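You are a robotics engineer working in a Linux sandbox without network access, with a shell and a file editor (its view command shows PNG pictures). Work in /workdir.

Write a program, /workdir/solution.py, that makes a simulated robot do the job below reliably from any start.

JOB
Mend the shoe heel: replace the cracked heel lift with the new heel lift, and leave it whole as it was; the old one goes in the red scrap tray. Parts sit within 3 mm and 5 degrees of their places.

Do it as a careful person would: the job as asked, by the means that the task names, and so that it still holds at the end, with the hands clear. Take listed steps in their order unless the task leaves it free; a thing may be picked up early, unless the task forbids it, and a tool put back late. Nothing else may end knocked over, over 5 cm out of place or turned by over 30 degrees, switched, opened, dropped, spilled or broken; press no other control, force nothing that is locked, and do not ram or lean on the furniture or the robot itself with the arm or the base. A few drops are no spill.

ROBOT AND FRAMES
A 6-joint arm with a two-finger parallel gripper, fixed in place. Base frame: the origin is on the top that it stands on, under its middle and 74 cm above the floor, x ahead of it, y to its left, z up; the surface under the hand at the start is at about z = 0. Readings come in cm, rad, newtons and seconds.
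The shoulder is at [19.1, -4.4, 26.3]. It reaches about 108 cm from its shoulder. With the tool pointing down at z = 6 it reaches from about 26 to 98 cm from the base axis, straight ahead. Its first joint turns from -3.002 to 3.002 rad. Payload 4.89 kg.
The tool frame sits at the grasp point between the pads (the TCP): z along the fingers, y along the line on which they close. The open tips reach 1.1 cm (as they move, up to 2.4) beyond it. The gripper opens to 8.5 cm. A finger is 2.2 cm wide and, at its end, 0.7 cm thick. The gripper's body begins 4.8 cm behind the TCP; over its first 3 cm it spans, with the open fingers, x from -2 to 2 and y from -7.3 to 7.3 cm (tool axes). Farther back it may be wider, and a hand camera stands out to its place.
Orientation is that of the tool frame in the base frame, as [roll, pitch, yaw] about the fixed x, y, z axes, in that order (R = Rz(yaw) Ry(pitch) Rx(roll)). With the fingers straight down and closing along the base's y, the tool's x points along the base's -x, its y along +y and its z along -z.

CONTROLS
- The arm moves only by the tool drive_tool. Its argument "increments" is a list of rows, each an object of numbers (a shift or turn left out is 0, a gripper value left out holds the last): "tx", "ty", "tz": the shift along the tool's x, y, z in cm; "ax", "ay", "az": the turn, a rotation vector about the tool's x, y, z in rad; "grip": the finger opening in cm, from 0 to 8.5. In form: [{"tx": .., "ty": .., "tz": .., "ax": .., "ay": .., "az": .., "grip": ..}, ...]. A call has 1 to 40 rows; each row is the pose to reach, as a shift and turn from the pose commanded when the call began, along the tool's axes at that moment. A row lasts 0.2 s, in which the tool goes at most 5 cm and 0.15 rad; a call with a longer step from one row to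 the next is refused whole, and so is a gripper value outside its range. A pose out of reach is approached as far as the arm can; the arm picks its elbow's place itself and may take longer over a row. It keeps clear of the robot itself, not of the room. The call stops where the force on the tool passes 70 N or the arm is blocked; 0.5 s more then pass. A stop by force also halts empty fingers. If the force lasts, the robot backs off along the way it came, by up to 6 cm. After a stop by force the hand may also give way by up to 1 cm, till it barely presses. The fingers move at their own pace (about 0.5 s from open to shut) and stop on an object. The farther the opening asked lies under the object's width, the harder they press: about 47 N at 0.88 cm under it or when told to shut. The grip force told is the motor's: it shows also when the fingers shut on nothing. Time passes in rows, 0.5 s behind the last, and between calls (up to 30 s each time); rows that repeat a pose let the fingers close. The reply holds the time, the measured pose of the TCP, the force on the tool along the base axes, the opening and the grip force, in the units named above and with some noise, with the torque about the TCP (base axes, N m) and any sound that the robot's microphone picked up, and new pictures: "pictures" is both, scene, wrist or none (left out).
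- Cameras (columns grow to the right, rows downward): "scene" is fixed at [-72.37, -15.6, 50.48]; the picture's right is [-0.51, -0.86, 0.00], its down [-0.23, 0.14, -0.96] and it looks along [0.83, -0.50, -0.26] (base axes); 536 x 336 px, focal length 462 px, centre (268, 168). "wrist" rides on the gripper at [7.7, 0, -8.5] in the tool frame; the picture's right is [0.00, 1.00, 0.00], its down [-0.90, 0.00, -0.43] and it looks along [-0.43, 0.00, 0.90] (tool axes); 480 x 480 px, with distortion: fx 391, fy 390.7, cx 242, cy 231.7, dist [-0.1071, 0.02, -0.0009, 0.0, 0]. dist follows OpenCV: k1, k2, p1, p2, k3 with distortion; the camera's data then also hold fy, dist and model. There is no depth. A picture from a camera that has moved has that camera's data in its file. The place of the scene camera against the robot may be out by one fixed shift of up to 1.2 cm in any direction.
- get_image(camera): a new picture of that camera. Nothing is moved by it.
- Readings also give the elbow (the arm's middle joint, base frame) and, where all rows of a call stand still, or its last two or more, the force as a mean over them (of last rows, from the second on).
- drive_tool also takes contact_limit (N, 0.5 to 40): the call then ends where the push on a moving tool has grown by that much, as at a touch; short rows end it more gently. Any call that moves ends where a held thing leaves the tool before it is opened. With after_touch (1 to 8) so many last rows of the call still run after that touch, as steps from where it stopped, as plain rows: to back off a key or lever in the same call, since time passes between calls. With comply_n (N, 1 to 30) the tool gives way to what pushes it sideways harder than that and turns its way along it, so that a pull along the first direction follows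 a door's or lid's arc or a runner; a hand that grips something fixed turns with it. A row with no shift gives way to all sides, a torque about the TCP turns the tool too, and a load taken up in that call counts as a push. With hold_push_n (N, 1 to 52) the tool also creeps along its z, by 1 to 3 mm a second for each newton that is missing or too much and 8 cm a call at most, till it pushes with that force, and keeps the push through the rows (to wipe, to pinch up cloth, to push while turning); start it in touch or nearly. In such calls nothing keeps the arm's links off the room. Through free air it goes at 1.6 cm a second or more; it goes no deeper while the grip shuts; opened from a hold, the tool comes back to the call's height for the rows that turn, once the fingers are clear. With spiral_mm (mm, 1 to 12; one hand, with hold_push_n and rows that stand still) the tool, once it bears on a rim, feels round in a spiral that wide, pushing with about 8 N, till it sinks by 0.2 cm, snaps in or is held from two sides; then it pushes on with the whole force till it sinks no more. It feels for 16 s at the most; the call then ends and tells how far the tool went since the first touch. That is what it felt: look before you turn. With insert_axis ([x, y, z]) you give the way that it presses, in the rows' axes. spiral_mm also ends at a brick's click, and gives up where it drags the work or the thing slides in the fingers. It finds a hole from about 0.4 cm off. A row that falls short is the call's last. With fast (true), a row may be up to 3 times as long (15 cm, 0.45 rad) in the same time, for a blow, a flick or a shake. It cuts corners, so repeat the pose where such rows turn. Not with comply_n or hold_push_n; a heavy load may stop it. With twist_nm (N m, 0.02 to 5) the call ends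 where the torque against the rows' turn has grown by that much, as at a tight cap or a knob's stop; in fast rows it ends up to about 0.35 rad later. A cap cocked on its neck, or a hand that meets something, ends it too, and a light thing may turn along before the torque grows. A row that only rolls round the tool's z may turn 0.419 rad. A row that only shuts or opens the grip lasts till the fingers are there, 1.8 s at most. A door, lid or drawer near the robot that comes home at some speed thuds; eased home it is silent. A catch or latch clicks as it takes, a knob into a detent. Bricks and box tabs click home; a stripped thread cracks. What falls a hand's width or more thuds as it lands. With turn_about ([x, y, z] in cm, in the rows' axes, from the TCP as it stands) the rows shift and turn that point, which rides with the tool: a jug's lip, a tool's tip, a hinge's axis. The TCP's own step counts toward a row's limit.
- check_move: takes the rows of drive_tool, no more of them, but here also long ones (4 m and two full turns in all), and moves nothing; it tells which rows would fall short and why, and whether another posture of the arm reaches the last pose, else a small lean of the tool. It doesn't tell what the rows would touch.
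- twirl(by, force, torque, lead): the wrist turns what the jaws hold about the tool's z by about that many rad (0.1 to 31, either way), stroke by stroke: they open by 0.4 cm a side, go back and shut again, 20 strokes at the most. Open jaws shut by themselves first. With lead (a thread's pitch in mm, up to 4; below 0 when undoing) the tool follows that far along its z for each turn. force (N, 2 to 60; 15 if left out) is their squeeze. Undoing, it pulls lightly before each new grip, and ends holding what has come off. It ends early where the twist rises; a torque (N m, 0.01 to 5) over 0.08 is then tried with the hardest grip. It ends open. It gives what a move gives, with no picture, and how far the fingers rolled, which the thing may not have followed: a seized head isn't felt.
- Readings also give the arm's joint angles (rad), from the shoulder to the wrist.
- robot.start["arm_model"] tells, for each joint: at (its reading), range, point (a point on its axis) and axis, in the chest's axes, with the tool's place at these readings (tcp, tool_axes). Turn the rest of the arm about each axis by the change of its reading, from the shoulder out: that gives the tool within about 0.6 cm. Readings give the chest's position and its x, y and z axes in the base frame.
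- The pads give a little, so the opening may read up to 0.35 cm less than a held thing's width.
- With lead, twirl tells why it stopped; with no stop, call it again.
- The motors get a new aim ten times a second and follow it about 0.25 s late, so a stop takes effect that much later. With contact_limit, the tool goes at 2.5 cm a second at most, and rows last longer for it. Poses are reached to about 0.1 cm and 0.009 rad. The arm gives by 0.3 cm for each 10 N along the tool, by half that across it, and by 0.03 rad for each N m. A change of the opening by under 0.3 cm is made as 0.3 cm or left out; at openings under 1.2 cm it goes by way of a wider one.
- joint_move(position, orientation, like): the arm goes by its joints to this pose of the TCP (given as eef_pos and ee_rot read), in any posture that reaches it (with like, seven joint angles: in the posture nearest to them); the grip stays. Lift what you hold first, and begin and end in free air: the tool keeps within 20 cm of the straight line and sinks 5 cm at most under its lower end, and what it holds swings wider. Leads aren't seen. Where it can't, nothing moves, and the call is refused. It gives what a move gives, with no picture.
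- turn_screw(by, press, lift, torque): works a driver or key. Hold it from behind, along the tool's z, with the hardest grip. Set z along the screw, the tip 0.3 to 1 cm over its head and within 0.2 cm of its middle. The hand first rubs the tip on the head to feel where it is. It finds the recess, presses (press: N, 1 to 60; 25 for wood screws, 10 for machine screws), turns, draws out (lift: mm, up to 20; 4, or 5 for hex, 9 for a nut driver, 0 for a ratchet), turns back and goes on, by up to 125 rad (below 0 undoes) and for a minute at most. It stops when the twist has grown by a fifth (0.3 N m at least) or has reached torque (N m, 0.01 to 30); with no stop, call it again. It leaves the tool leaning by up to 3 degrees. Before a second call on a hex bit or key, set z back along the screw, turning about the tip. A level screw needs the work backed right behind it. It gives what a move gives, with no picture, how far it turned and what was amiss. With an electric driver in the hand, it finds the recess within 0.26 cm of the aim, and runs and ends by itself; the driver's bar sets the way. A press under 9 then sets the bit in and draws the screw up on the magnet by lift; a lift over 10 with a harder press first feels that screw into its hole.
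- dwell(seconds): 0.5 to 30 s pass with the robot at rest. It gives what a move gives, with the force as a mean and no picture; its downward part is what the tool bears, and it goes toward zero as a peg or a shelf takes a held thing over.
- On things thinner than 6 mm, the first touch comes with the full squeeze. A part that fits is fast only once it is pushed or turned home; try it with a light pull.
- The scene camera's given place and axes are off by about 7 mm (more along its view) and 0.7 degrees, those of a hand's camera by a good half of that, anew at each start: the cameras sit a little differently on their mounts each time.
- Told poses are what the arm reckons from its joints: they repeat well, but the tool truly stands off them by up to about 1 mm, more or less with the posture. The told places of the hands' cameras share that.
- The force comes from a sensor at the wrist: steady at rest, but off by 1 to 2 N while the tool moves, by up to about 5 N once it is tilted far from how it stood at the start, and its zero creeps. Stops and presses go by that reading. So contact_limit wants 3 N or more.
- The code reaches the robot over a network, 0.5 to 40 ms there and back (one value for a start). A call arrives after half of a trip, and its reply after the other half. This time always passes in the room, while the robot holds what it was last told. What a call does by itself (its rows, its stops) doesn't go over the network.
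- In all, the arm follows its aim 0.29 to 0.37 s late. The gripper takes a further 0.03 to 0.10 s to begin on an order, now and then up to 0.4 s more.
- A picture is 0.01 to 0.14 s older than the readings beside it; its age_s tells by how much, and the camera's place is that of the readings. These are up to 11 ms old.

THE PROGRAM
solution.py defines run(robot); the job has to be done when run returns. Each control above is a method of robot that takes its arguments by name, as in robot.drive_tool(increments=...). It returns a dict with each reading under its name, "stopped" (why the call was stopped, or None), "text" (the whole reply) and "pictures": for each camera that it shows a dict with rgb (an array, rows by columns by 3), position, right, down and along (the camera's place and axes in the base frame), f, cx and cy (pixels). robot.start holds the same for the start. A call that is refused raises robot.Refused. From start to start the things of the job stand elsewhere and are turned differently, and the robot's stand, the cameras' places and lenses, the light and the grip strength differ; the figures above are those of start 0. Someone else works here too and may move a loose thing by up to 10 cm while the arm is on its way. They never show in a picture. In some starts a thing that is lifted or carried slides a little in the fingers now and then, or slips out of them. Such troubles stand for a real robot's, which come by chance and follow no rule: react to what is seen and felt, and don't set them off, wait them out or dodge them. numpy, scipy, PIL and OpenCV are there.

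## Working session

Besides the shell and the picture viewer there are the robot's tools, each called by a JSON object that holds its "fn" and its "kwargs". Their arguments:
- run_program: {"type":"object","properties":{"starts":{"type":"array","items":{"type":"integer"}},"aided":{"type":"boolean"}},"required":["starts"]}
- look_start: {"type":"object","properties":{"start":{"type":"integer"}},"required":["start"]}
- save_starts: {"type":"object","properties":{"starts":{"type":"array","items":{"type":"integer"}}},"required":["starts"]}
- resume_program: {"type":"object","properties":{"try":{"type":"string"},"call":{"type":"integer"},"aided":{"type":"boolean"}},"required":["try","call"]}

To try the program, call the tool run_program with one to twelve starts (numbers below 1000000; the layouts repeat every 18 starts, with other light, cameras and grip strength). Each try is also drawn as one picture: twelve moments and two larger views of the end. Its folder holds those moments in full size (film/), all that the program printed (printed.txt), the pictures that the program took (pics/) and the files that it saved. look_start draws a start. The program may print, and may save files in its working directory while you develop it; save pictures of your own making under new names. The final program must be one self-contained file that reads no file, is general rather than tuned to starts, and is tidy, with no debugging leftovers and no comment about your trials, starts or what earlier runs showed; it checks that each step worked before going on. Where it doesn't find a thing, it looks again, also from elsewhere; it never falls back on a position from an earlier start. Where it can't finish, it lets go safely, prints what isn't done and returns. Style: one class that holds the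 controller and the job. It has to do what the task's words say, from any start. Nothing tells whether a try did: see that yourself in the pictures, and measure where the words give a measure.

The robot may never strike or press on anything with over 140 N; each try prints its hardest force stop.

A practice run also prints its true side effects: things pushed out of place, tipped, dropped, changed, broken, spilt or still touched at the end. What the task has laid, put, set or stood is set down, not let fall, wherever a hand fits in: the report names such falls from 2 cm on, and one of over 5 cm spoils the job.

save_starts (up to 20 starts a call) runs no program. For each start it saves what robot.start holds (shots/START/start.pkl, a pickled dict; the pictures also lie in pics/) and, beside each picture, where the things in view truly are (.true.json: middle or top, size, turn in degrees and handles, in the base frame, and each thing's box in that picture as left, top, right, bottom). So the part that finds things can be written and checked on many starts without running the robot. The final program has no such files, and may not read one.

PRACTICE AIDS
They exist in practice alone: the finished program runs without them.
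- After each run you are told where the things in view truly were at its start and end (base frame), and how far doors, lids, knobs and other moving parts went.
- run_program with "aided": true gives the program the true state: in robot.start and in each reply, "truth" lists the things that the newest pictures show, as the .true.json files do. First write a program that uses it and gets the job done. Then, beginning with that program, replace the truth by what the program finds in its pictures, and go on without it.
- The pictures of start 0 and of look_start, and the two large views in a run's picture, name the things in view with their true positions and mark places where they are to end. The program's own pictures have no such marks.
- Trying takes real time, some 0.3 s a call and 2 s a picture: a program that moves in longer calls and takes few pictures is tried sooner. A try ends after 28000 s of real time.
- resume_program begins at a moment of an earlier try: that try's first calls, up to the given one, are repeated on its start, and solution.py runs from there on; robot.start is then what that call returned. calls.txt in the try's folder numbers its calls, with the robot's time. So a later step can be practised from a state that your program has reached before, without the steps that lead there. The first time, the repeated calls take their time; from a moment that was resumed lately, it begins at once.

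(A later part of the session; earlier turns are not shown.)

```bash
cd /workdir && ls && wc -l src.py && sed -n 1,420p src.py
```

```text
__pycache__
dev
pics
runs
sheet.py
shots
solution.py
src.py
start0
view
1333 src.py
"""Mend a stacked shoe heel.

The layers come off the heel's two pins one by one and are parked on the table, the cracked
lift goes in the scrap tray, and the heel is built up again on the new lift.

Lengths are in cm, angles in rad, forces in N. A pose is a 4 x 4 matrix in the base frame.
A lift's frame lies in the middle of its top face with x toward the straight edge. The shoe's
frame lies on the table under the heel with x toward the toe. The hand's frame lies at the TCP,
with z up the fingers and x the way that the camera looks.
"""
from collections import Counter
from functools import cache
from itertools import combinations, cycle, islice, product
from operator import itemgetter
from types import SimpleNamespace

import cv2
import numpy as np
from scipy.optimize import least_squares
from scipy.spatial import cKDTree
from scipy.spatial.transform import Rotation

TIP, DARK, PALE = "rubber heel tip", "dark heel lift", "pale heel lift"
CRACKED, NEW, TRAY = "cracked heel lift", "new heel lift", "scrap tray"
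OLD_STACK = (CRACKED, PALE, DARK, TIP)
NEW_STACK = (NEW, PALE, DARK, TIP)

# Colours against the table's: log(red / green), log(green / blue), log(green); mean and spread.
COLOURS = {
    TIP: ((0.01, -0.02, -1.5), (0.10, 0.10, 0.6)),
    DARK: ((0.35, 0.27, -1.6), (0.12, 0.12, 0.5)),
    PALE: ((0.17, 0.31, -0.45), (0.10, 0.10, 0.5)),
    CRACKED: ((0.05, 0.09, -0.8), (0.08, 0.08, 0.35)),
    NEW: ((0.49, 0.44, -0.95), (0.13, 0.13, 0.5)),
    "sole": ((0.21, 0.34, -0.35), (0.10, 0.12, 0.5)),
    "upper": ((0.48, 0.33, -1.1), (0.12, 0.10, 0.4)),
    TRAY: ((0.82, 0.06, -1.2), (0.42, 0.12, 1.0)),
}

LIFT_THICKNESS, LIFT_RADIUS, LIFT_HALF_LENGTH = 1.0, 2.5, 2.6
SEAT_HEIGHT, PIN_HEIGHT, HEEL_HEIGHT = 11.8, 15.3, 15.8
SHOE_X = (-3.2, -2.0, 0.0, 6.0, 10.0, 14.5, 18.0, 21.0, 22.4)
SHOE_HALF_WIDTH = (0.8, 2.4, 3.0, 3.0, 3.8, 4.5, 4.0, 2.4, 0.8)
SHOE_BOTTOM = (7.0, 7.0, 7.0, 7.0, 8.0, 11.0, 12.0, 12.5, 13.5)
SHOE_TOP = (11.8, 11.8, 11.8, 12.5, 14.5, 15.5, 15.5, 15.0, 14.5)
PLATE_X, PLATE_HALF_WIDTH, PLATE_TOP = (-4.3, 9.6), 4.4, 1.2
TRAY_HALF, TRAY_RIM, TRAY_FLOOR = (6.5, 4.75), 2.4, 0.4

WIDE, OPEN, EASED, GRIPPING, PRESSING = 8.5, 6.6, 5.8, 4.0, 1.5
FINGER_REACH = ((0.0, 2.0, 4.0, 5.0, 6.0, 7.0, 8.5), (2.44, 2.46, 2.29, 2.13, 1.94, 1.66, 1.13))
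GRIP_AHEAD, GRIP_DEPTH, SLANT = 0.7, 0.75, np.radians(50)
TRAVEL_HEIGHT, SURVEY_HEIGHT = 20.5, 27.5
OFF_BASE, PAST_TOE, WORK_RADIUS = 34.0, 12.0, 48.0
CAMERA_BEHIND, CAMERA_ABOVE, WRIST_ABOVE = 7.7, 8.5, 24.2
POOR_FIT, FAIR_FIT, CLEAR_FIT = 0.3, 0.55, 0.65
MOST_STEPS, MOST_REPEATS = 200, 20
CHANCE = np.random.default_rng()


class Trouble(Exception):
    """A step did not work out."""


def pose(position=(0.0, 0.0, 0.0), yaw=0.0, pitch=0.0, roll=0.0):
    matrix = np.eye(4)
    matrix[:3, :3] = Rotation.from_euler("ZYX", [yaw, pitch, roll]).as_matrix()
    matrix[:3, 3] = position
    return matrix


def finger_reach(opening):
    """How far the fingertips stand beyond the TCP."""
    return np.interp(opening, *FINGER_REACH)


def grasp_pose(ahead, yaw=0.0, lean=0.0):
    """The hand's pose in a lift's frame, with the fingertips at its sides and just above its underside."""
    tips = pose((ahead, 0.0, 1.1 * abs(np.sin(lean)) - GRIP_DEPTH), yaw, lean)
    return tips @ pose((0.0, 0.0, finger_reach(2 * LIFT_RADIUS)))


HAND_TO_TOOL = pose(pitch=np.pi)
GRASP, SLANTED_GRASP = grasp_pose(GRIP_AHEAD), grasp_pose(1.4, np.pi, SLANT)
FLAT, ON_EDGE = pose((0.0, 0.0, LIFT_THICKNESS)), pose((0.0, 0.0, LIFT_HALF_LENGTH), pitch=np.pi / 2)
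OTHER_FACE = pose((0.0, 0.0, -LIFT_THICKNESS), roll=np.pi)
NUDGE = 1e-3
NUDGES = [pose(change[:3], *change[3:]) for change in NUDGE * np.eye(6)]


def angles(matrix):
    return Rotation.from_matrix(matrix[:3, :3]).as_euler("ZYX")


def raised(matrix, height):
    return pose((0.0, 0.0, height)) @ matrix


def apply(matrix, points):
    return np.asarray(points) @ matrix[:3, :3].T + matrix[:3, 3]


def between(frame, other):
    """The pose `other` as seen from `frame`."""
    return np.linalg.inv(frame) @ other


def wrap(angle):
    return (angle + np.pi) % (2 * np.pi) - np.pi


def unit(vector):
    return vector / np.linalg.norm(vector, axis=-1, keepdims=True)


def bearing(point):
    return np.arctan2(point[1], point[0])


def twist(hand):
    """How far the hand is turned about its fingers out of the arm's plane."""
    wrist = apply(hand, (0.0, 0.0, WRIST_ABOVE))
    across = np.cross((0.0, 0.0, 1.0), wrist)
    return np.arctan2(across @ hand[:3, 0], across @ hand[:3, 1])


def turns(degrees):
    """Angles all round, so many degrees apart."""
    return np.radians(np.arange(0, 360, degrees))


def grid(xs, ys, zs=(0.0,)):
    return np.array(list(product(xs, ys, zs)))


def best(scored):
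    """The (score, result) pair with the highest score."""
    return max(scored, key=itemgetter(0), default=(0.0, None))


def ranked(costed):
    """The results of (cost, result) pairs, cheapest first."""
    return [result for _, result in sorted(costed, key=itemgetter(0))]


def lift_distance(x, y):
    """Signed distance from a lift's outline."""
    round_back = np.hypot(np.minimum(x + LIFT_HALF_LENGTH - LIFT_RADIUS, 0), y) - LIFT_RADIUS
    return np.maximum(round_back, x - LIFT_HALF_LENGTH)


def tray_distance(x, y):
    return np.maximum(abs(x) - TRAY_HALF[0], abs(y) - TRAY_HALF[1])


def sole_distance(x, y):
    sides = abs(y) - np.interp(x, SHOE_X, SHOE_HALF_WIDTH)
    return np.maximum(sides, np.maximum(LIFT_HALF_LENGTH - x, x - SHOE_X[-1]))


@cache
def lift_outline():
    """Points round a lift's top face and their outward normals."""
    turn = np.linspace(0.5 * np.pi, 1.5 * np.pi, 34)
    normals = [(np.cos(a), np.sin(a), 0.0) for a in turn]
    points = [LIFT_RADIUS * np.array(n) + (LIFT_RADIUS - LIFT_HALF_LENGTH, 0, 0) for n in normals]
    for x, side in product(np.linspace(0.15, 2.3, 10), (-1.0, 1.0)):
        points.append((x, side * LIFT_RADIUS, 0.0))
        normals.append((0.0, side, 0.0))
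    for y in np.linspace(-2.2, 2.2, 22):
        points.append((LIFT_HALF_LENGTH, y, 0.0))
        normals.append((1.0, 0.0, 0.0))
    return np.array(points), np.array(normals)


@cache
def lift_face(margin=0.0):
    """Points that fill a lift's top face, grown by a margin."""
    points = grid(*[np.arange(-6.0, 6.1, 0.4)] * 2)
    return points[lift_distance(points[:, 0], points[:, 1]) <= margin]


def tray_rim():
    points = grid(np.linspace(-1, 1, 27) * TRAY_HALF[0], np.linspace(-1, 1, 20) * TRAY_HALF[1])
    return points[tray_distance(points[:, 0], points[:, 1]) > -0.6]


def in_shoe(points, layers, margin):
    """Which points lie in the shoe or in so many layers of its heel, with the tops raised by a margin."""
    x, y, z = points.T
    top = np.where(lift_distance(x, y) < 0.2, SEAT_HEIGHT + layers * LIFT_THICKNESS, np.interp(x, SHOE_X, SHOE_TOP))
    half_width = np.interp(x, SHOE_X, SHOE_HALF_WIDTH, left=-1, right=-1)
    return (abs(y) <= half_width) & (z >= np.interp(x, SHOE_X, SHOE_BOTTOM)) & (z <= top + margin)


def shoe_body(layers=4):
    """Points that fill the shoe, its stand and so many layers of the heel."""
    points = grid(np.linspace(SHOE_X[0], SHOE_X[-1], 33), np.arange(-4.5, 4.6, 0.75), np.arange(7.0, 16.1, 1.0))
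    plate = grid(np.linspace(*PLATE_X, 24), np.linspace(-1, 1, 16) * PLATE_HALF_WIDTH, (PLATE_TOP,))
    post = grid((0.5, 2.0, 3.5), (-1.5, 0.0, 1.5), np.arange(1.0, 7.0))
    return np.vstack([points[in_shoe(points, layers, 0.5)], plate, post])


def can_rest(lift, layers):
    """Whether a lift at this pose in the shoe's frame has something under it and sticks in nothing."""
    points = apply(lift, lift_face(-0.3) - (0.0, 0.0, 0.3))
    x, y, z = points.T
    on_plate = (PLATE_X[0] < x) & (x < PLATE_X[1]) & (abs(y) < PLATE_HALF_WIDTH)
    sunk = np.mean((z < PLATE_TOP * on_plate) | in_shoe(points, layers, -0.3)) > 0.15
    borne = z.min() < TRAY_RIM + LIFT_THICKNESS or in_shoe(points, len(OLD_STACK), 1.0).any()
    return borne and not sunk


def centred(in_hand):
    """A lift's pose in the hand once the fingers have centred and squared it."""
    quarters = np.round(angles(in_hand)[0] / (np.pi / 2))
    lean = np.arctan2(in_hand[0, 2], in_hand[2, 2])
    return pose(in_hand[:3, 3] * (1, 0, 1), pitch=lean) @ pose(yaw=quarters * np.pi / 2)


def clearance(hand, opening, points):
    """How far the hand keeps from the points while it comes along its fingers to this pose."""
    jaw, reach = opening / 2, finger_reach(opening)
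    back, front, side, bottom = np.array([
        (-1.1, 1.1, jaw + 0.8, -reach),
        (-1.1, 1.1, jaw + 1.5, 1.0 - reach),
        (-2.0, 2.0, jaw + 3.1, 3.8 - reach),
        (-2.0, 2.0, 6.2 + 0.28 * jaw, 4.0),
        (-3.9, 3.9, 3.9, 7.8),
        (-10.0, 5.6, 1.9, 7.3),
        (-6.0, 6.0, 6.0, 16.0)]).T
    x, y, z = apply(np.linalg.inv(hand), points).T[..., None]
    gaps = np.array([np.maximum(back - x, x - front), abs(y) - side, bottom - z])
    return (np.linalg.norm(np.maximum(gaps, 0), axis=0) + np.minimum(gaps.max(axis=0), 0)).min(initial=np.inf)


def make_view(picture):
    """A picture with its camera, and its colours taken against the table's."""
    rgb = picture["rgb"].astype(np.float32)
    red, green, blue = np.moveaxis(np.log(cv2.GaussianBlur(rgb, (0, 0), 1.2) + 8), 2, 0)
    colour = np.dstack([red - green, green - blue, green])
    grey = colour[::4, ::4].reshape(-1, 3)
    chroma = np.hypot(grey[:, 0], grey[:, 1])
    grey = grey[chroma <= max(0.27, np.percentile(chroma, 10))]
    colour -= np.median(grey[grey[:, 2] >= np.percentile(grey[:, 2], 45)], axis=0)
    told = np.eye(4)
    told[:3] = np.column_stack([picture[key] for key in ("right", "down", "along", "position")])
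    lens = np.array([[picture["f"], 0, picture["cx"]],
                     [0, picture.get("fy", picture["f"]), picture["cy"]], [0, 0, 1]], float)
    return SimpleNamespace(rgb=rgb, colour=colour, told=told, camera=told, lens=lens,
                           distortion=np.array(picture.get("dist", np.zeros(5)), float),
                           clear=np.ones(rgb.shape[:2], np.float32))


def project(view, points):
    """Pixels of points in the base frame; those far out of sight land outside the picture."""
    local = apply(np.linalg.inv(view.camera), points)
    x, y = np.moveaxis(local[..., :2] / np.maximum(local[..., 2:], 1e-3), -1, 0)
    x, y = np.clip(x, -1.2, 1.2), np.clip(y, -1.2, 1.2)
    k1, k2, p1, p2, k3 = view.distortion
    r = x * x + y * y
    radial = 1 + r * (k1 + r * (k2 + r * k3))
    bent = np.stack([x * radial + 2 * p1 * x * y + p2 * (r + 2 * x * x),
                     y * radial + p1 * (r + 2 * y * y) + 2 * p2 * x * y], axis=-1)
    return bent * np.diag(view.lens)[:2] + view.lens[:2, 2]


def sight_lines(view, pixels):
    """Unit vectors toward pixels, in the camera's frame."""
    flat = cv2.undistortPoints(np.array(pixels, float).reshape(-1, 1, 2), view.lens, view.distortion)
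    lines = np.column_stack([flat.reshape(-1, 2), np.ones(len(flat))])
    return lines / np.linalg.norm(lines, axis=1, keepdims=True)


def sample(image, pixels):
    """The image's values at pixels; zero outside it."""
    where = np.atleast_3d(pixels[None] if pixels.ndim == 2 else pixels).astype(np.float32)
    values = cv2.remap(image, where[..., 0], where[..., 1], cv2.INTER_LINEAR)
    return values[0] if pixels.ndim == 2 else values


def likeness(colour, name):
    mean, spread = np.float32(COLOURS[name])
    return np.exp(-0.5 * (((colour - mean) / spread) ** 2).sum(axis=-1) ** 2 / 3)


def colour_name(view, place):
    """The part that has the colour of this top face; None if there is none."""
    pixels = project(view, apply(place, lift_face(-0.5)))
    colours = sample(view.colour, pixels)[sample(view.clear, pixels) > 0.99]
    if len(colours) < 20:
        return None
    colour = np.median(colours, axis=0)
    distance, name = min((np.linalg.norm((colour - COLOURS[name][0]) / COLOURS[name][1]), name)
                         for name in (*OLD_STACK, NEW))
    return name if distance < 3 else None


def is_bare(view, points):
    """Whether the view shows nothing but table at the points."""
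    pixels = project(view, points)
    colours = sample(view.colour, pixels)[sample(view.clear, pixels) > 0.99]
    odd = (abs(colours[:, :2]).max(axis=1) > 0.1) | (colours[:, 2] < -0.8)
    return len(colours) > 0.6 * len(points) and odd.mean() < 0.03


def shows_tread(view, place):
    """Whether the tip's top face is its ribbed one."""
    along = np.arange(-1.6, 2.0, 0.05)
    points = grid(along, np.outer((-1, 1), np.linspace(0.6, 1.2, 6)).ravel())
    profile = sample(view.rgb, project(view, apply(place, points))).reshape(len(along), -1).mean(axis=1)
    ripple = profile - np.polyval(np.polyfit(along, profile, 2), along)
    return ripple.std() > 0.045 * (profile.mean() + 10)


def match(views, plane, half, step, shapes, yaws, size):
    """Find coloured shapes in a plane, within `half` of its origin.

    `shapes` holds (colour, distance function, width of the rim that is of another colour), and
    none reaches farther than `size`. Returns the best score, at most 1, and its pose.
    """
    margin = int(np.ceil(size / step))
    count = int(np.ceil(half / step)) + margin
    x, y = np.meshgrid(*[np.arange(-count, count + 1) * step] * 2)
    points = apply(plane, np.dstack([x, y, np.zeros_like(x)]))
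    pixels = [project(view, points) for view in views]
    seen = [sample(view.clear, at) for view, at in zip(views, pixels)]
    colours = [sample(view.colour, at) for view, at in zip(views, pixels)]
    maps = [sum(s * (likeness(c, name) - 0.5) for s, c in zip(seen, colours)) / np.maximum(sum(seen), 1)
            for name, _, _ in shapes]
    near = (slice(count - margin, count + margin + 1),) * 2
    found = []
    for yaw in yaws:
        along = x[near] * np.cos(yaw) + y[near] * np.sin(yaw)
        across = y[near] * np.cos(yaw) - x[near] * np.sin(yaw)
        scores = 0
        for values, (_, distance, rim) in zip(maps, shapes):
            away = distance(along, across)
            inside, outside = (away <= 0) & (away > -2 * rim), (away > 0) & (away <= rim)
            kernel = np.float32(inside / inside.sum() - outside / outside.sum())
            scores = scores + cv2.matchTemplate(np.float32(values), kernel, cv2.TM_CCORR) / len(shapes)
        row, column = np.unravel_index(scores.argmax(), scores.shape)
        at = (row + margin, column + margin)
        found.append((float(scores[row, column]), plane @ pose((x[at], y[at], 0.0), yaw)))
    return best(found)


def pattern(name):
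    """The shapes, yaws and size by which to match the tray or a lift."""
    if name == TRAY:
        return [(TRAY, tray_distance, 0.9)], turns(6) / 2, 9.2
    return [(name, lift_distance, 0.8)], turns(10), 4.5


def find_edges(view, pixels, normals, reach):
    """How far along the normals the clearest edge lies from each pixel, and how clear it is."""
    steps = np.arange(-reach - 1.5, reach + 1.6, 0.5)
    line = pixels[:, None] + steps[None, :, None] * normals[:, None]
    aside = (normals[:, ::-1] * (1, -1))[:, None]
    profile = sum(sample(view.rgb, line + shift * aside) for shift in (-1.5, 0, 1.5)) / 3
    level = profile.mean(axis=(1, 2))[:, None, None] + 10
    light = level * ((profile + 10) / level) ** 2 / 2
    slope = np.linalg.norm(light[:, 4:] - light[:, :-4], axis=2)
    steps = steps[2:-2]
    index = (slope * np.exp(-0.5 * (steps / reach) ** 2))[:, 1:-1].argmax(axis=1) + 1
    before, peak, after = (slope[np.arange(len(index)), index + k] for k in (-1, 0, 1))
    shift = np.clip(0.5 * (after - before) / np.maximum(2 * peak - before - after, 1e-3), -1, 1)
    contrast = peak / (level.ravel() + 20)
    return steps[index] + 0.5 * shift, np.clip((contrast - 0.06) / 0.12, 0, 1)


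def outline_misfit(view, lift, reach, depth, creases):
    """How far a lift's outline lies from the view's edges, and how that changes with its pose.

    Sides that are in sight end `depth` behind the face in sight. With `creases`, their near edges count too.
    """
    outline, normals = lift_outline()
    face = np.eye(4) if between(lift, view.camera)[2, 3] > -LIFT_THICKNESS / 2 else OTHER_FACE
    toward = between(lift @ face, view.camera)[:3, 3] - outline
    side_height = depth * view.lens[0, 0] * (toward * normals).sum(axis=1) / (toward ** 2).sum(axis=1)
    creased = creases & (side_height > reach + 1)
    points = apply(face, np.vstack([outline - np.outer(side_height > 0, (0, 0, depth)), outline[creased]]))
    along = np.cross(np.vstack([normals, normals[creased]]) @ face[:3, :3], (0, 0, 0.05))
    pixels = project(view, apply(lift, points))
    across = unit(project(view, apply(lift, points + along)) - pixels + 1e-9)[:, ::-1] * (1, -1)
    slopes = [((project(view, apply(lift @ nudge, points)) - pixels) * across).sum(axis=1) / NUDGE
              for nudge in NUDGES]
    rows = np.column_stack([*find_edges(view, pixels, across, reach), *slopes])
    return rows[sample(view.clear, pixels) > 0.99]


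def fit_lift(views, guess, slack, depth=0.85, creases=False):
    """Fit a lift's outline to the edges in the views.

    `slack` tells how far the guess may be out (x, y, z, yaw, pitch, roll). Returns the share of
    the outline that lies on edges, and the pose.
    """
    change, stiffness = np.zeros(6), np.diag(4.0 / np.square(slack))
    for reach in (8, 6, 4, 3, 3, 3):
        lift = guess @ pose(change[:3], *change[3:])
        rows = np.vstack([outline_misfit(view, lift, reach, depth, creases) for view in views])
        offset, clearness, slope = rows[:, 0], rows[:, 1], rows[:, 2:]
        weighted = slope.T * (clearness / (1 + (offset / (0.3 * reach)) ** 2))
        change += np.linalg.solve(weighted @ slope + stiffness, weighted @ offset - stiffness @ change)
    share = ((abs(offset) < 1.3) & (clearness > 0.3)).sum() / max(len(rows), 20 + 40 * len(views))
    return float(share), guess @ pose(change[:3], *change[3:])


def cover_colour(views, name, point):
    """The pose near a point, at any attitude, in which a lift best covers what has a part's colour."""
    maps = [np.float32(likeness(view.colour, name) - 0.5) * view.clear for view in views]
    outline, normals = (values[::3] for values in lift_outline())
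    body = [outline - 0.3 * normals - (0.0, 0.0, depth * LIFT_THICKNESS) for depth in (0.15, 0.85)]
    points = np.vstack([*body, outline + 0.5 * normals - (0.0, 0.0, LIFT_THICKNESS / 2)])
    weights = np.repeat((1, 1, -1), len(outline))
    places, attitudes = CHANCE.normal(point, 1.2, (3000, 3)), Rotation.random(3000)
    for spread in np.geomspace(0.6, 0.05, 12):
        spots = points @ attitudes.as_matrix().transpose(0, 2, 1) + places[:, None]
        scores = sum(sample(values, project(view, spots)) for view, values in zip(views, maps)) @ weights
        kept = np.argsort(-scores)[:100].repeat(10)
        places = places[kept] + CHANCE.normal(0, spread, (len(kept), 3))
```

```bash
cd /workdir && sed -n 420,880p src.py
```

```text
        places = places[kept] + CHANCE.normal(0, spread, (len(kept), 3))
        attitudes = attitudes[kept] * Rotation.from_rotvec(CHANCE.normal(0, spread / 2, (len(kept), 3)))
    return pose(places[0], *attitudes[0].as_euler("ZYX"))


def search_lift(views, guesses, slack, possible):
    """Fit a lift from the guesses turned every way, then from random poses near the best fit so far."""
    def fit(start):
        share, place = fit_lift(views, start, slack, creases=True)
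        place = place @ OTHER_FACE if place[2, 2] < 0 else place
        return (share, place) if possible(place) else (0.0, guesses[0])

    found = best(fit(guess @ pose(yaw=yaw)) for guess, yaw in product(guesses, turns(30)))
    for change in CHANCE.normal(0, slack, (int(200 * (1 - found[0])), 6)):
        start = found[1] @ pose(change[:3], *change[3:]) @ pose(yaw=CHANCE.choice([0.0, 0.0, *turns(90)]))
        found = best([found, fit(start)])
    return found


def fit_resting(views, name, guesses, possible):
    """Fit a part that rests near one of the guesses: flat, or else tilted if that fits better."""
    found = search_lift(views, guesses, (0.6, 0.6, 0.6, 0.2, 1e-4, 1e-4), possible)
    if found[0] < 0.92:
        guesses = [cover_colour(views, name, guesses[0][:3, 3]), *guesses]
        tilted = search_lift(views, guesses, (0.4, 0.4, 0.4, 0.15, 0.25, 0.25), possible)
        if tilted[0] > found[0] + 0.04 and tilted[1][2, 2] < 0.995:
            return tilted
    return found


def feature_pairs(views):
    """For each two views, the sight lines of the features that both show."""
    sift, matcher = cv2.SIFT_create(contrastThreshold=0.012), cv2.BFMatcher()
    features = []
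    for view in views:
        grey = cv2.normalize(view.rgb.mean(axis=2), None, 0, 255, cv2.NORM_MINMAX, cv2.CV_8U)
        marks, codes = sift.detectAndCompute(grey, np.uint8(view.clear))
        if len(marks) > 1:
            features.append((view, sight_lines(view, [np.subtract(m.pt, 0.25) for m in marks]), codes))
    pairs = []
    for (first, lines, codes), (second, other_lines, other_codes) in combinations(features, 2):
        good = [nearest for nearest, rival in matcher.knnMatch(codes, other_codes, k=2)
                if nearest.distance < 0.75 * rival.distance]
        if good and np.linalg.norm(first.told[:3, 3] - second.told[:3, 3]) > 3:
            pairs.append((first.told, lines[[m.queryIdx for m in good]],
                          second.told, other_lines[[m.trainIdx for m in good]]))
    return pairs


def cross_lines(pairs, mount):
    """Where matched sight lines meet, by what angle they miss, and at what angle they cross."""
    points, misses, spreads = [], [], []
    for told, lines, other_told, other_lines in pairs:
        first, second = told @ mount, other_told @ mount
        a, b = lines @ first[:3, :3].T, other_lines @ second[:3, :3].T
        base, normal = second[:3, 3] - first[:3, 3], np.cross(a, b)
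        spread = np.linalg.norm(normal, axis=1) + 1e-9
        distance = (np.cross(base, b) * normal).sum(axis=1) / spread ** 2
        points.append(first[:3, 3] + distance[:, None] * a)
        misses.append(normal @ base / np.sqrt((np.cross(base, a) ** 2 + np.cross(base, b) ** 2).sum(axis=1)))
        spreads.append(spread * (distance > 5))
    return np.vstack(points), np.concatenate(misses), np.concatenate(spreads)


def sloping_wall(points, table):
    """Where most points lie on one steep face, such as the leaflet's: that face down to the table, and a
    wall that continues it upward and to both sides."""
    if len(points) < 20:
        return []
    middle = np.median(points, axis=0)
    fit = least_squares(lambda plane: (points - middle) @ (*plane[:2], -1) + plane[2], np.zeros(3), loss="cauchy")
    slope, rise = fit.x[:2], np.linalg.norm(fit.x[:2])
    if np.median(abs(fit.fun)) > 1.0 or rise < 0.7:
        return []
    foot = pose(middle + (0.0, 0.0, fit.x[2]), bearing(slope))
    foot = foot @ pose((table - foot[2, 3]) * np.array([1 / rise, 0.0, 1.0]))
    seen = apply(np.linalg.inv(foot), points[abs(fit.fun) < 1.0])[:, 1]
    return [apply(foot, (up / rise, along, up))
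            for up, along in product(np.arange(0.5, 50.0, 2.0), np.arange(-50.0, 50.1, 2.0))
            if up > 12 or seen.min() - 2 < along < seen.max() + 2]


class HeelMender:
    """The arm's controller and the job."""

    def __init__(self, robot):
        self.robot = robot
        self.state = robot.start
        self.troubles = (Trouble, robot.Refused, ValueError, cv2.error)
        self.hints = cycle(self.shoe_hints())
        self.mount = np.eye(4)
        self.shoe = None
        self.scenery = np.zeros((0, 3))
        self.survey_views = []
        self.stack = list(OLD_STACK)
        self.places = {}
        self.missing = [TRAY, NEW]
        self.fallen = set()
        self.failed_grasps = Counter()
        self.taken_spots = []
        self.held = None
        self.in_hand = np.eye(4)
        self.surveyed = self.fastened = self.inspected = False

    # ----- moving -----

    @property
    def hand(self):
        tool = pose(self.state["eef_pos"], *self.state["ee_rot"][::-1])
        return tool @ HAND_TO_TOOL

    @property
    def table(self):
        return self.shoe[2, 3]

    def last_joint_at(self, goal):
        """About where the wrist's last joint stands at the goal, and the turn that takes it there."""
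        hand, now = self.hand, self.state["joint angles"][-1]
        joint = wrap(now + twist(hand) - twist(goal))
        about = now - joint + wrap(bearing(goal[:3, 3]) - bearing(hand[:3, 3]))
        return joint, about + wrap(angles(goal)[0] - angles(hand)[0] - about)

    def row_to(self, goal):
        change = between(self.hand @ HAND_TO_TOOL, goal @ HAND_TO_TOOL)
        values = [*change[:3, 3], *Rotation.from_matrix(change[:3, :3]).as_rotvec()]
        return dict(zip(("tx", "ty", "tz", "ax", "ay", "az"), map(float, values)))

    def rows_to(self, goal, step):
        """Rows for a straight way to the goal that turns the way the wrist allows."""
        start = self.hand
        shift, turn = goal[:3, 3] - start[:3, 3], angles(goal) - angles(start)
        turn[0] = self.last_joint_at(goal)[1]
        count = int(max(np.linalg.norm(shift) / step, np.linalg.norm(turn) / 0.12)) + 1
        return [self.row_to(pose(start[:3, 3] + share * shift, *(angles(start) + share * turn)))
                for share in np.arange(1, count + 1) / count]

    def is_near(self, point, room, radius=WORK_RADIUS):
        """Whether a point lies near the heel, and the way from it up and over to there has room by the scenery."""
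        above, over_heel = ((*place[:2], self.table + TRAVEL_HEIGHT) for place in (point, self.shoe[:3, 3]))
        way = np.vstack([np.linspace(point, above, 30), np.linspace(above, over_heel, 60)])
        return np.linalg.norm(way[-1] - above) < radius and cKDTree(self.scenery).query(way)[0].min() > room

    def in_bounds(self, goal):
        """Whether the hand keeps off the robot's base and near the work, away from the room behind it."""
        wrist = goal @ pose((0.0, 0.0, WRIST_ABOVE))
        if self.shoe is not None:
            if between(self.shoe, wrist)[0, 3] > SHOE_X[-1] + PAST_TOE or not self.is_near(goal[:3, 3], 2.5):
                return False
        return np.linalg.norm(wrist[:2, 3]) > OFF_BASE

    def can_reach(self, goal):
        """Whether the goal and the way to it lie within bounds and within the range of every joint."""
        way = [goal] if self.shoe is None else [raised(self.drawn_back(goal), 0.5), goal]
        joints = np.array([self.last_joint_at(stop)[0] for stop in way])
        if abs(joints).max() > 2.85 or np.ptp(joints) > np.pi or not self.in_bounds(way[0]):
            return False
        unturned = pose(yaw=joints[0] - self.state["joint angles"][-1])
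        rows = [self.row_to(stop @ unturned) for stop in way]
        return "fall short" not in self.robot.check_move(increments=rows)["text"]

    def drive(self, rows, **options):
        """Run rows; tells whether a touch or a blockage ended them."""
        self.state = self.robot.drive_tool(increments=rows, **options)
        self.fastened |= "snap" in self.state["text"]
        emptied = "left the tool" in str(self.state["stopped"])
        if self.held and (emptied or self.state["gripper_width"] < 4.5):
            self.fallen.add(self.held)
            raise self.lose(self.release(), "left the fingers")
        return bool(self.state["stopped"]) and not emptied

    def advance(self, goal, step, **options):
        """Go straight to the goal by `step` cm a row; tells whether something was met on the way."""
        for _ in range(4):
            rows = self.rows_to(goal, step)
            if self.drive((rows + rows[-1:] * 2)[:40], **options):
                return True
            if len(rows) <= 40 and np.linalg.norm(self.hand[:3, 3] - goal[:3, 3]) < 0.4:
                return False
        raise Trouble("the hand did not get where it should")

    def move(self, goal, step=2.0, **options):
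        if self.advance(goal, step, **options):
            raise Trouble("something was in the hand's way")

    def move_to_any(self, goals):
        """Go straight to the first goal that is in reach; tells whether one was."""
        goal = next(filter(self.can_reach, goals), None)
        if goal is not None:
            self.move(goal)
        return goal is not None

    def descend(self, goal):
        self.move(goal, 0.5, contact_limit=6.0)

    def feel(self, goal):
        """Go slowly until something is touched; tells whether it was."""
        return self.advance(goal, 0.15, contact_limit=4.5)

    def set_fingers(self, opening):
        self.drive([{"grip": float(opening)}] * 3)

    def drawn_back(self, goal):
        """The goal drawn back along the fingers till it lies above the shoe, the higher the more it leans."""
        height = self.table + TRAVEL_HEIGHT + 6.0 * (1 - goal[2, 2])
        return goal @ pose((0.0, 0.0, max(0.0, height - goal[2, 3]) / goal[2, 2]))

    def rise(self):
        if self.shoe is not None and self.drawn_back(self.hand)[2, 3] > self.hand[2, 3] + 0.5:
            self.move(self.drawn_back(self.hand), 1.5)

    def travel(self, goal):
        """Go upright and over the shoe's height to the goal, or to above it if it lies lower."""
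        self.rise()
        goal = self.drawn_back(goal)
        for end in (self.hand, goal):
            upright = pose(end[:3, 3], angles(end)[0])
            if end[2, 2] < 0.95 and self.can_reach(upright):
                self.move(upright)
        self.move(goal)

    # ----- what stands where -----

    def layer(self, index):
        """The pose of the heel's layer, counted from the sole."""
        return raised(self.shoe, SEAT_HEIGHT + (index + 1) * LIFT_THICKNESS)

    def fixtures(self):
        return np.vstack([apply(self.shoe, shoe_body(len(self.stack))), self.scenery])

    def obstacles(self, without=None):
        loose = [apply(place, tray_rim() if name == TRAY else lift_outline()[0])
                 for name, place in self.places.items() if name != without and name not in self.missing]
        return np.vstack([self.fixtures(), *loose])

    def lose(self, name, what):
        """Note that a thing has to be looked for; returns the trouble to raise."""
        if name not in self.missing:
            self.missing.append(name)
        return Trouble(f"the {name} {what}")

    def release(self):
        """Note that the held part is now loose; returns its name."""
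        part, self.held = self.held, None
        self.places[part] = self.hand @ self.in_hand
        return part

    def on_table(self, place):
        return place[2, 3] < self.table + LIFT_THICKNESS + 0.05

    def in_tray(self, place):
        x, y, z = between(self.places[TRAY], place)[:3, 3]
        return tray_distance(x, y) < -2 and z < -0.5

    def robot_side(self):
        """The sign of the shoe's y on the side where the robot stands."""
        return np.copysign(1.0, np.linalg.inv(self.shoe)[1, 3])

    def beside_heel(self):
        """The hand's pose at the height of travel, on the open side of the heel."""
        return self.shoe @ pose((GRIP_AHEAD, 9.0 * self.robot_side(), TRAVEL_HEIGHT))

    def over_pins(self):
        """The hand's pose with the held part just above the pins."""
        return raised(self.shoe, PIN_HEIGHT + 0.8 + LIFT_THICKNESS) @ np.linalg.inv(self.in_hand)

    # ----- looking -----

    def look(self):
        """A picture from the hand's camera, with the fingers masked out."""
        view = make_view(self.robot.get_image(camera="wrist")["pictures"]["wrist"])
        view.camera = view.told @ self.mount
        rows, columns = np.indices(view.clear.shape)
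        middle, half_gap = view.lens[0, 2], 14 * self.state["gripper_width"] - 14
        view.clear[(rows > 262) & (abs(columns - middle) > half_gap) | (rows > 465)] = 0
        return view

    def below(self, view, level):
        """The view with all masked out that stands or is held well above a level."""
        points = self.fixtures()
        if self.held:
            face = apply(self.hand @ self.in_hand, lift_face(0.2))
            points = np.vstack([points, face, face - (0.0, 0.0, LIFT_THICKNESS)])
        points = points[points[:, 2] > level + 1.5]
        radii = 0.7 * view.lens[0, 0] / np.linalg.norm(points - view.camera[:3, 3], axis=1)
        clear = view.clear.copy()
        for (column, row), radius in zip(project(view, points), radii):
            cv2.circle(clear, (int(column), int(row)), int(radius), 0, -1)
        return SimpleNamespace(**{**vars(view), "clear": clear})

    def station(self, target, height, heading, slope=0.35):
        """The upright hand at a height from which the camera sees the target `slope` ahead per cm down."""
        ahead = CAMERA_BEHIND - slope * (height + CAMERA_ABOVE - target[2])
        return pose((target[0], target[1], height), heading) @ pose((ahead, 0.0, 0.0))

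    def look_at(self, target, earlier=()):
        """Look at a point past what stands about it, and from another side than the earlier views."""
        fixtures = self.fixtures()
        above = fixtures[fixtures[:, 2] > target[2] + 1.5] - target
        height = max(self.table + TRAVEL_HEIGHT, target[2] + 8)
        used = [unit(view.camera[:3, 3] - target) for view in earlier]
        choices = []
        for turn, slope in product(turns(20), (0.15,) if self.held else (0.2, 0.5, 0.8)):
            goal = self.station(target, height, angles(self.hand)[0] + turn, slope)
            line = unit(apply(goal, (-CAMERA_BEHIND, 0.0, CAMERA_ABOVE)) - target)
            free = np.linalg.norm(np.cross(above, line), axis=1).min(initial=3.5)
            novelty = min([0.7, *(np.linalg.norm(line - other) for other in used)])
            choices.append((0.2 * abs(self.last_joint_at(goal)[1]) + slope - free - 6 * novelty, goal))
        for goal in ranked(choices):
            if clearance(goal, WIDE, self.scenery) > 4.5 and self.can_reach(goal):
                self.travel(goal)
                return [self.look()]
        return []

    def look_round(self, target, earlier=()):
        """Make up three views of a point from different sides."""
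        views = list(earlier)
        for _ in range(3 - len(views)):
            views += self.look_at(target, views)
        return views

    # ----- surveying the shoe -----

    def shoe_hints(self):
        """Places to look for the shoe: behind leather in the scene picture, then all round."""
        view = make_view(self.robot.start["pictures"]["scene"])
        leather = cv2.morphologyEx(np.uint8(likeness(view.colour, "upper") > 0.4), cv2.MORPH_OPEN, np.ones((3, 3)))
        _, _, stats, centres = cv2.connectedComponentsWithStats(leather)
        start = np.array(self.robot.start["eef_pos"])
        for blob, drop in product(1 + np.argsort(-stats[1:, cv2.CC_STAT_AREA])[:2], (27, 32, 22)):
            line = view.camera[:3, :3] @ sight_lines(view, [centres[blob]])[0]
            if line[2] < -0.05:
                yield view.camera[:3, 3] + line * (start[2] - drop - view.camera[2, 3]) / line[2]
        for turn in (0.0, -0.4, 0.4, -0.8, 0.8, -1.2, 1.2):
            for radius in (70, 50):
                heading = bearing(start) + turn
                yield np.array([radius * np.cos(heading), radius * np.sin(heading), start[2] - 27])

    def look_from_above(self, target):
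        """Look at a point from no lower than the hand began, as closely as the arm reaches.

        Where every straight way is barred, the hand first goes round by short steps.
        """
        lowest, middle = self.robot.start["eef_pos"][2], 60 * unit(target[:2])
        goals = [self.station(target, lowest + extra, bearing(target), 0.42) @ pose((-back, 0, 0), 0, -back / 50)
                 for back, extra in product((0, 8, 16, 24), (8, 0))]
        for _ in range(4):
            if self.move_to_any(goals):
                return [self.look()]
            steps = [pose((12 * np.cos(turn), 12 * np.sin(turn), 0.0)) @ self.hand for turn in turns(15)]
            self.move_to_any(ranked((np.linalg.norm(step[:2, 3] - middle), step) for step in steps))
        return []

    @staticmethod
    def match_shoe(views, centre, half, heights, yaws, step):
        """The best score of the tip and the sole at any of these heights, and the tip's pose."""
        shapes = [(TIP, lift_distance, 1.0), ("sole", sole_distance, 1.5)]
        return best(match(views, pose((*centre[:2], z)), half, step, shapes, yaws, 24.5) for z in heights)

    def find_shoe(self):
        """Get the shoe's pose to a cm or so."""
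        heights = self.robot.start["eef_pos"][2] + HEEL_HEIGHT - np.arange(26.0, 51.0, 3.0)
        for hint in islice(self.hints, 20):
            views = self.look_from_above(hint)
            if not views:
                continue
            score, tip = self.match_shoe(views, hint, 30, heights, turns(8), 0.7)
            if score < 0.35:
                continue
            views += self.look_from_above(apply(tip, (8.0, 0.0, 0.0)))
            yaws = angles(tip)[0] + np.radians(np.arange(-12, 13, 2))
            score, tip = self.match_shoe(views, tip[:3, 3], 10, tip[2, 3] + np.arange(-7.0, 7.1), yaws, 0.4)
            if score > 0.55:
                self.shoe = raised(tip, -HEEL_HEIGHT)
                self.survey_views = views
                return
        raise Trouble("the shoe was not found")

    def circle_heel(self):
        """Pictures of the heel and the table round it from many sides."""
        tip = apply(self.shoe, (0.0, 0.0, HEEL_HEIGHT))
        height, outward = self.table + SURVEY_HEIGHT, bearing(tip)
        leaning = pose((*tip[:2], height), outward) @ pose((-7.0, 0.0, 0.0), 0.0, -0.45)
        upright = [pose((*tip[:2], height), outward) @ pose((-2.0, 0.0, 0.0), turn)
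                   for turn in (2.2, 1.1, 0.0, -1.1, -2.2, np.pi)]
        views = []
        for goal in [leaning] + sorted(upright, key=lambda goal: self.last_joint_at(goal)[0]):
            if self.move_to_any([goal]):
                views.append(self.look())
        if len(views) < 4:
            raise Trouble("the heel is out of reach")
        return views

    def calibrate(self, views):
        """Work out how the camera truly sits on the hand; returns the points that several views show."""
        pairs = feature_pairs(views)
        if not pairs:
            raise Trouble("the pictures show too little to calibrate the camera by")
        usual = np.array([0.4, 0.4, 0.4, 0.008, 0.008, 0.008])

        def misfit(error):
            misses = cross_lines(pairs, pose(error[:3], *error[3:]))[1] * views[0].lens[0, 0]
            return np.concatenate([misses, 0.3 * error / usual])

        error = np.zeros(6)
        for tolerance in (4.0, 1.5, 0.5):
            error = least_squares(misfit, error, loss="cauchy", f_scale=tolerance, x_scale=usual).x
        self.mount = pose(error[:3], *error[3:])
        for view in views:
            view.camera = view.told @ self.mount
        points, misses, spreads = cross_lines(pairs, self.mount)
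        points = points[(abs(misses) < 0.002) & (spreads > 0.12)]
        if len(points) < 30:
            raise Trouble("the pictures show too little to calibrate the camera by")
        return points

    def map_scenery(self, points):
        """Keep the points on tall things about the shoe, fill the gaps, and wall off what lies behind them."""
        points = points[(points[:, 2] > self.table + 2.8) & (points[:, 2] < self.table + 40)]
        points = points[cKDTree(apply(self.shoe, shoe_body())).query(points)[0] > 3.5]
        points = np.unique(np.round(points / 0.7), axis=0) * 0.7
        points = points[cKDTree(points).query_ball_point(points, 2.5, return_length=True) > 3]
        gaps = points[cKDTree(points).query_pairs(8.0, output_type="ndarray")].mean(axis=1)
        self.scenery = np.unique(np.round(np.vstack([points, gaps, *sloping_wall(points, self.table)])), axis=0)

    def measure_heel(self, views):
        """Get the shoe's pose to a millimetre from the outline of the tip and the dark lift."""
        tip = raised(self.shoe, HEEL_HEIGHT)
        yaws = angles(tip)[0] + np.radians(np.arange(-6, 7, 2))
        _, tip = self.match_shoe(views, tip[:3, 3], 2.5, tip[2, 3] + np.arange(-2.5, 2.6, 0.5), yaws, 0.2)
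        for _ in range(2):
            share, tip = fit_lift(views, tip, (0.5, 0.5, 0.8, 0.1, 1e-4, 1e-4), 2 * LIFT_THICKNESS)
        if share < 0.5:
            raise Trouble("the heel's outline was not made out")
        self.shoe = raised(tip, -HEEL_HEIGHT)

    def touch_heel(self):
        """Touch the heel with the fingers nearly shut; returns the height of its top."""
        reach = finger_reach(PRESSING)
        on_top = self.layer(len(self.stack) - 1) @ pose((0.1, 0.0, reach))
        self.travel(on_top)
        self.set_fingers(PRESSING)
        if not self.feel(raised(on_top, -1.2)):
            raise Trouble("the heel's top was not felt")
        return self.hand[2, 3] - reach

    def survey(self):
        """Find the shoe, calibrate the camera, and note what else stands tall."""
        self.rise()
        self.set_fingers(WIDE)
        self.shoe, self.mount = None, np.eye(4)
        self.find_shoe()
        views = self.circle_heel()
        self.survey_views += views
        points = self.calibrate(self.survey_views)
        self.measure_heel(views)
        error = self.touch_heel() - HEEL_HEIGHT - self.table
        self.shoe = raised(self.shoe, error)
        self.mount = between(views[-1].told, raised(views[-1].camera, error))
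        self.map_scenery(points)
        self.surveyed = True
```

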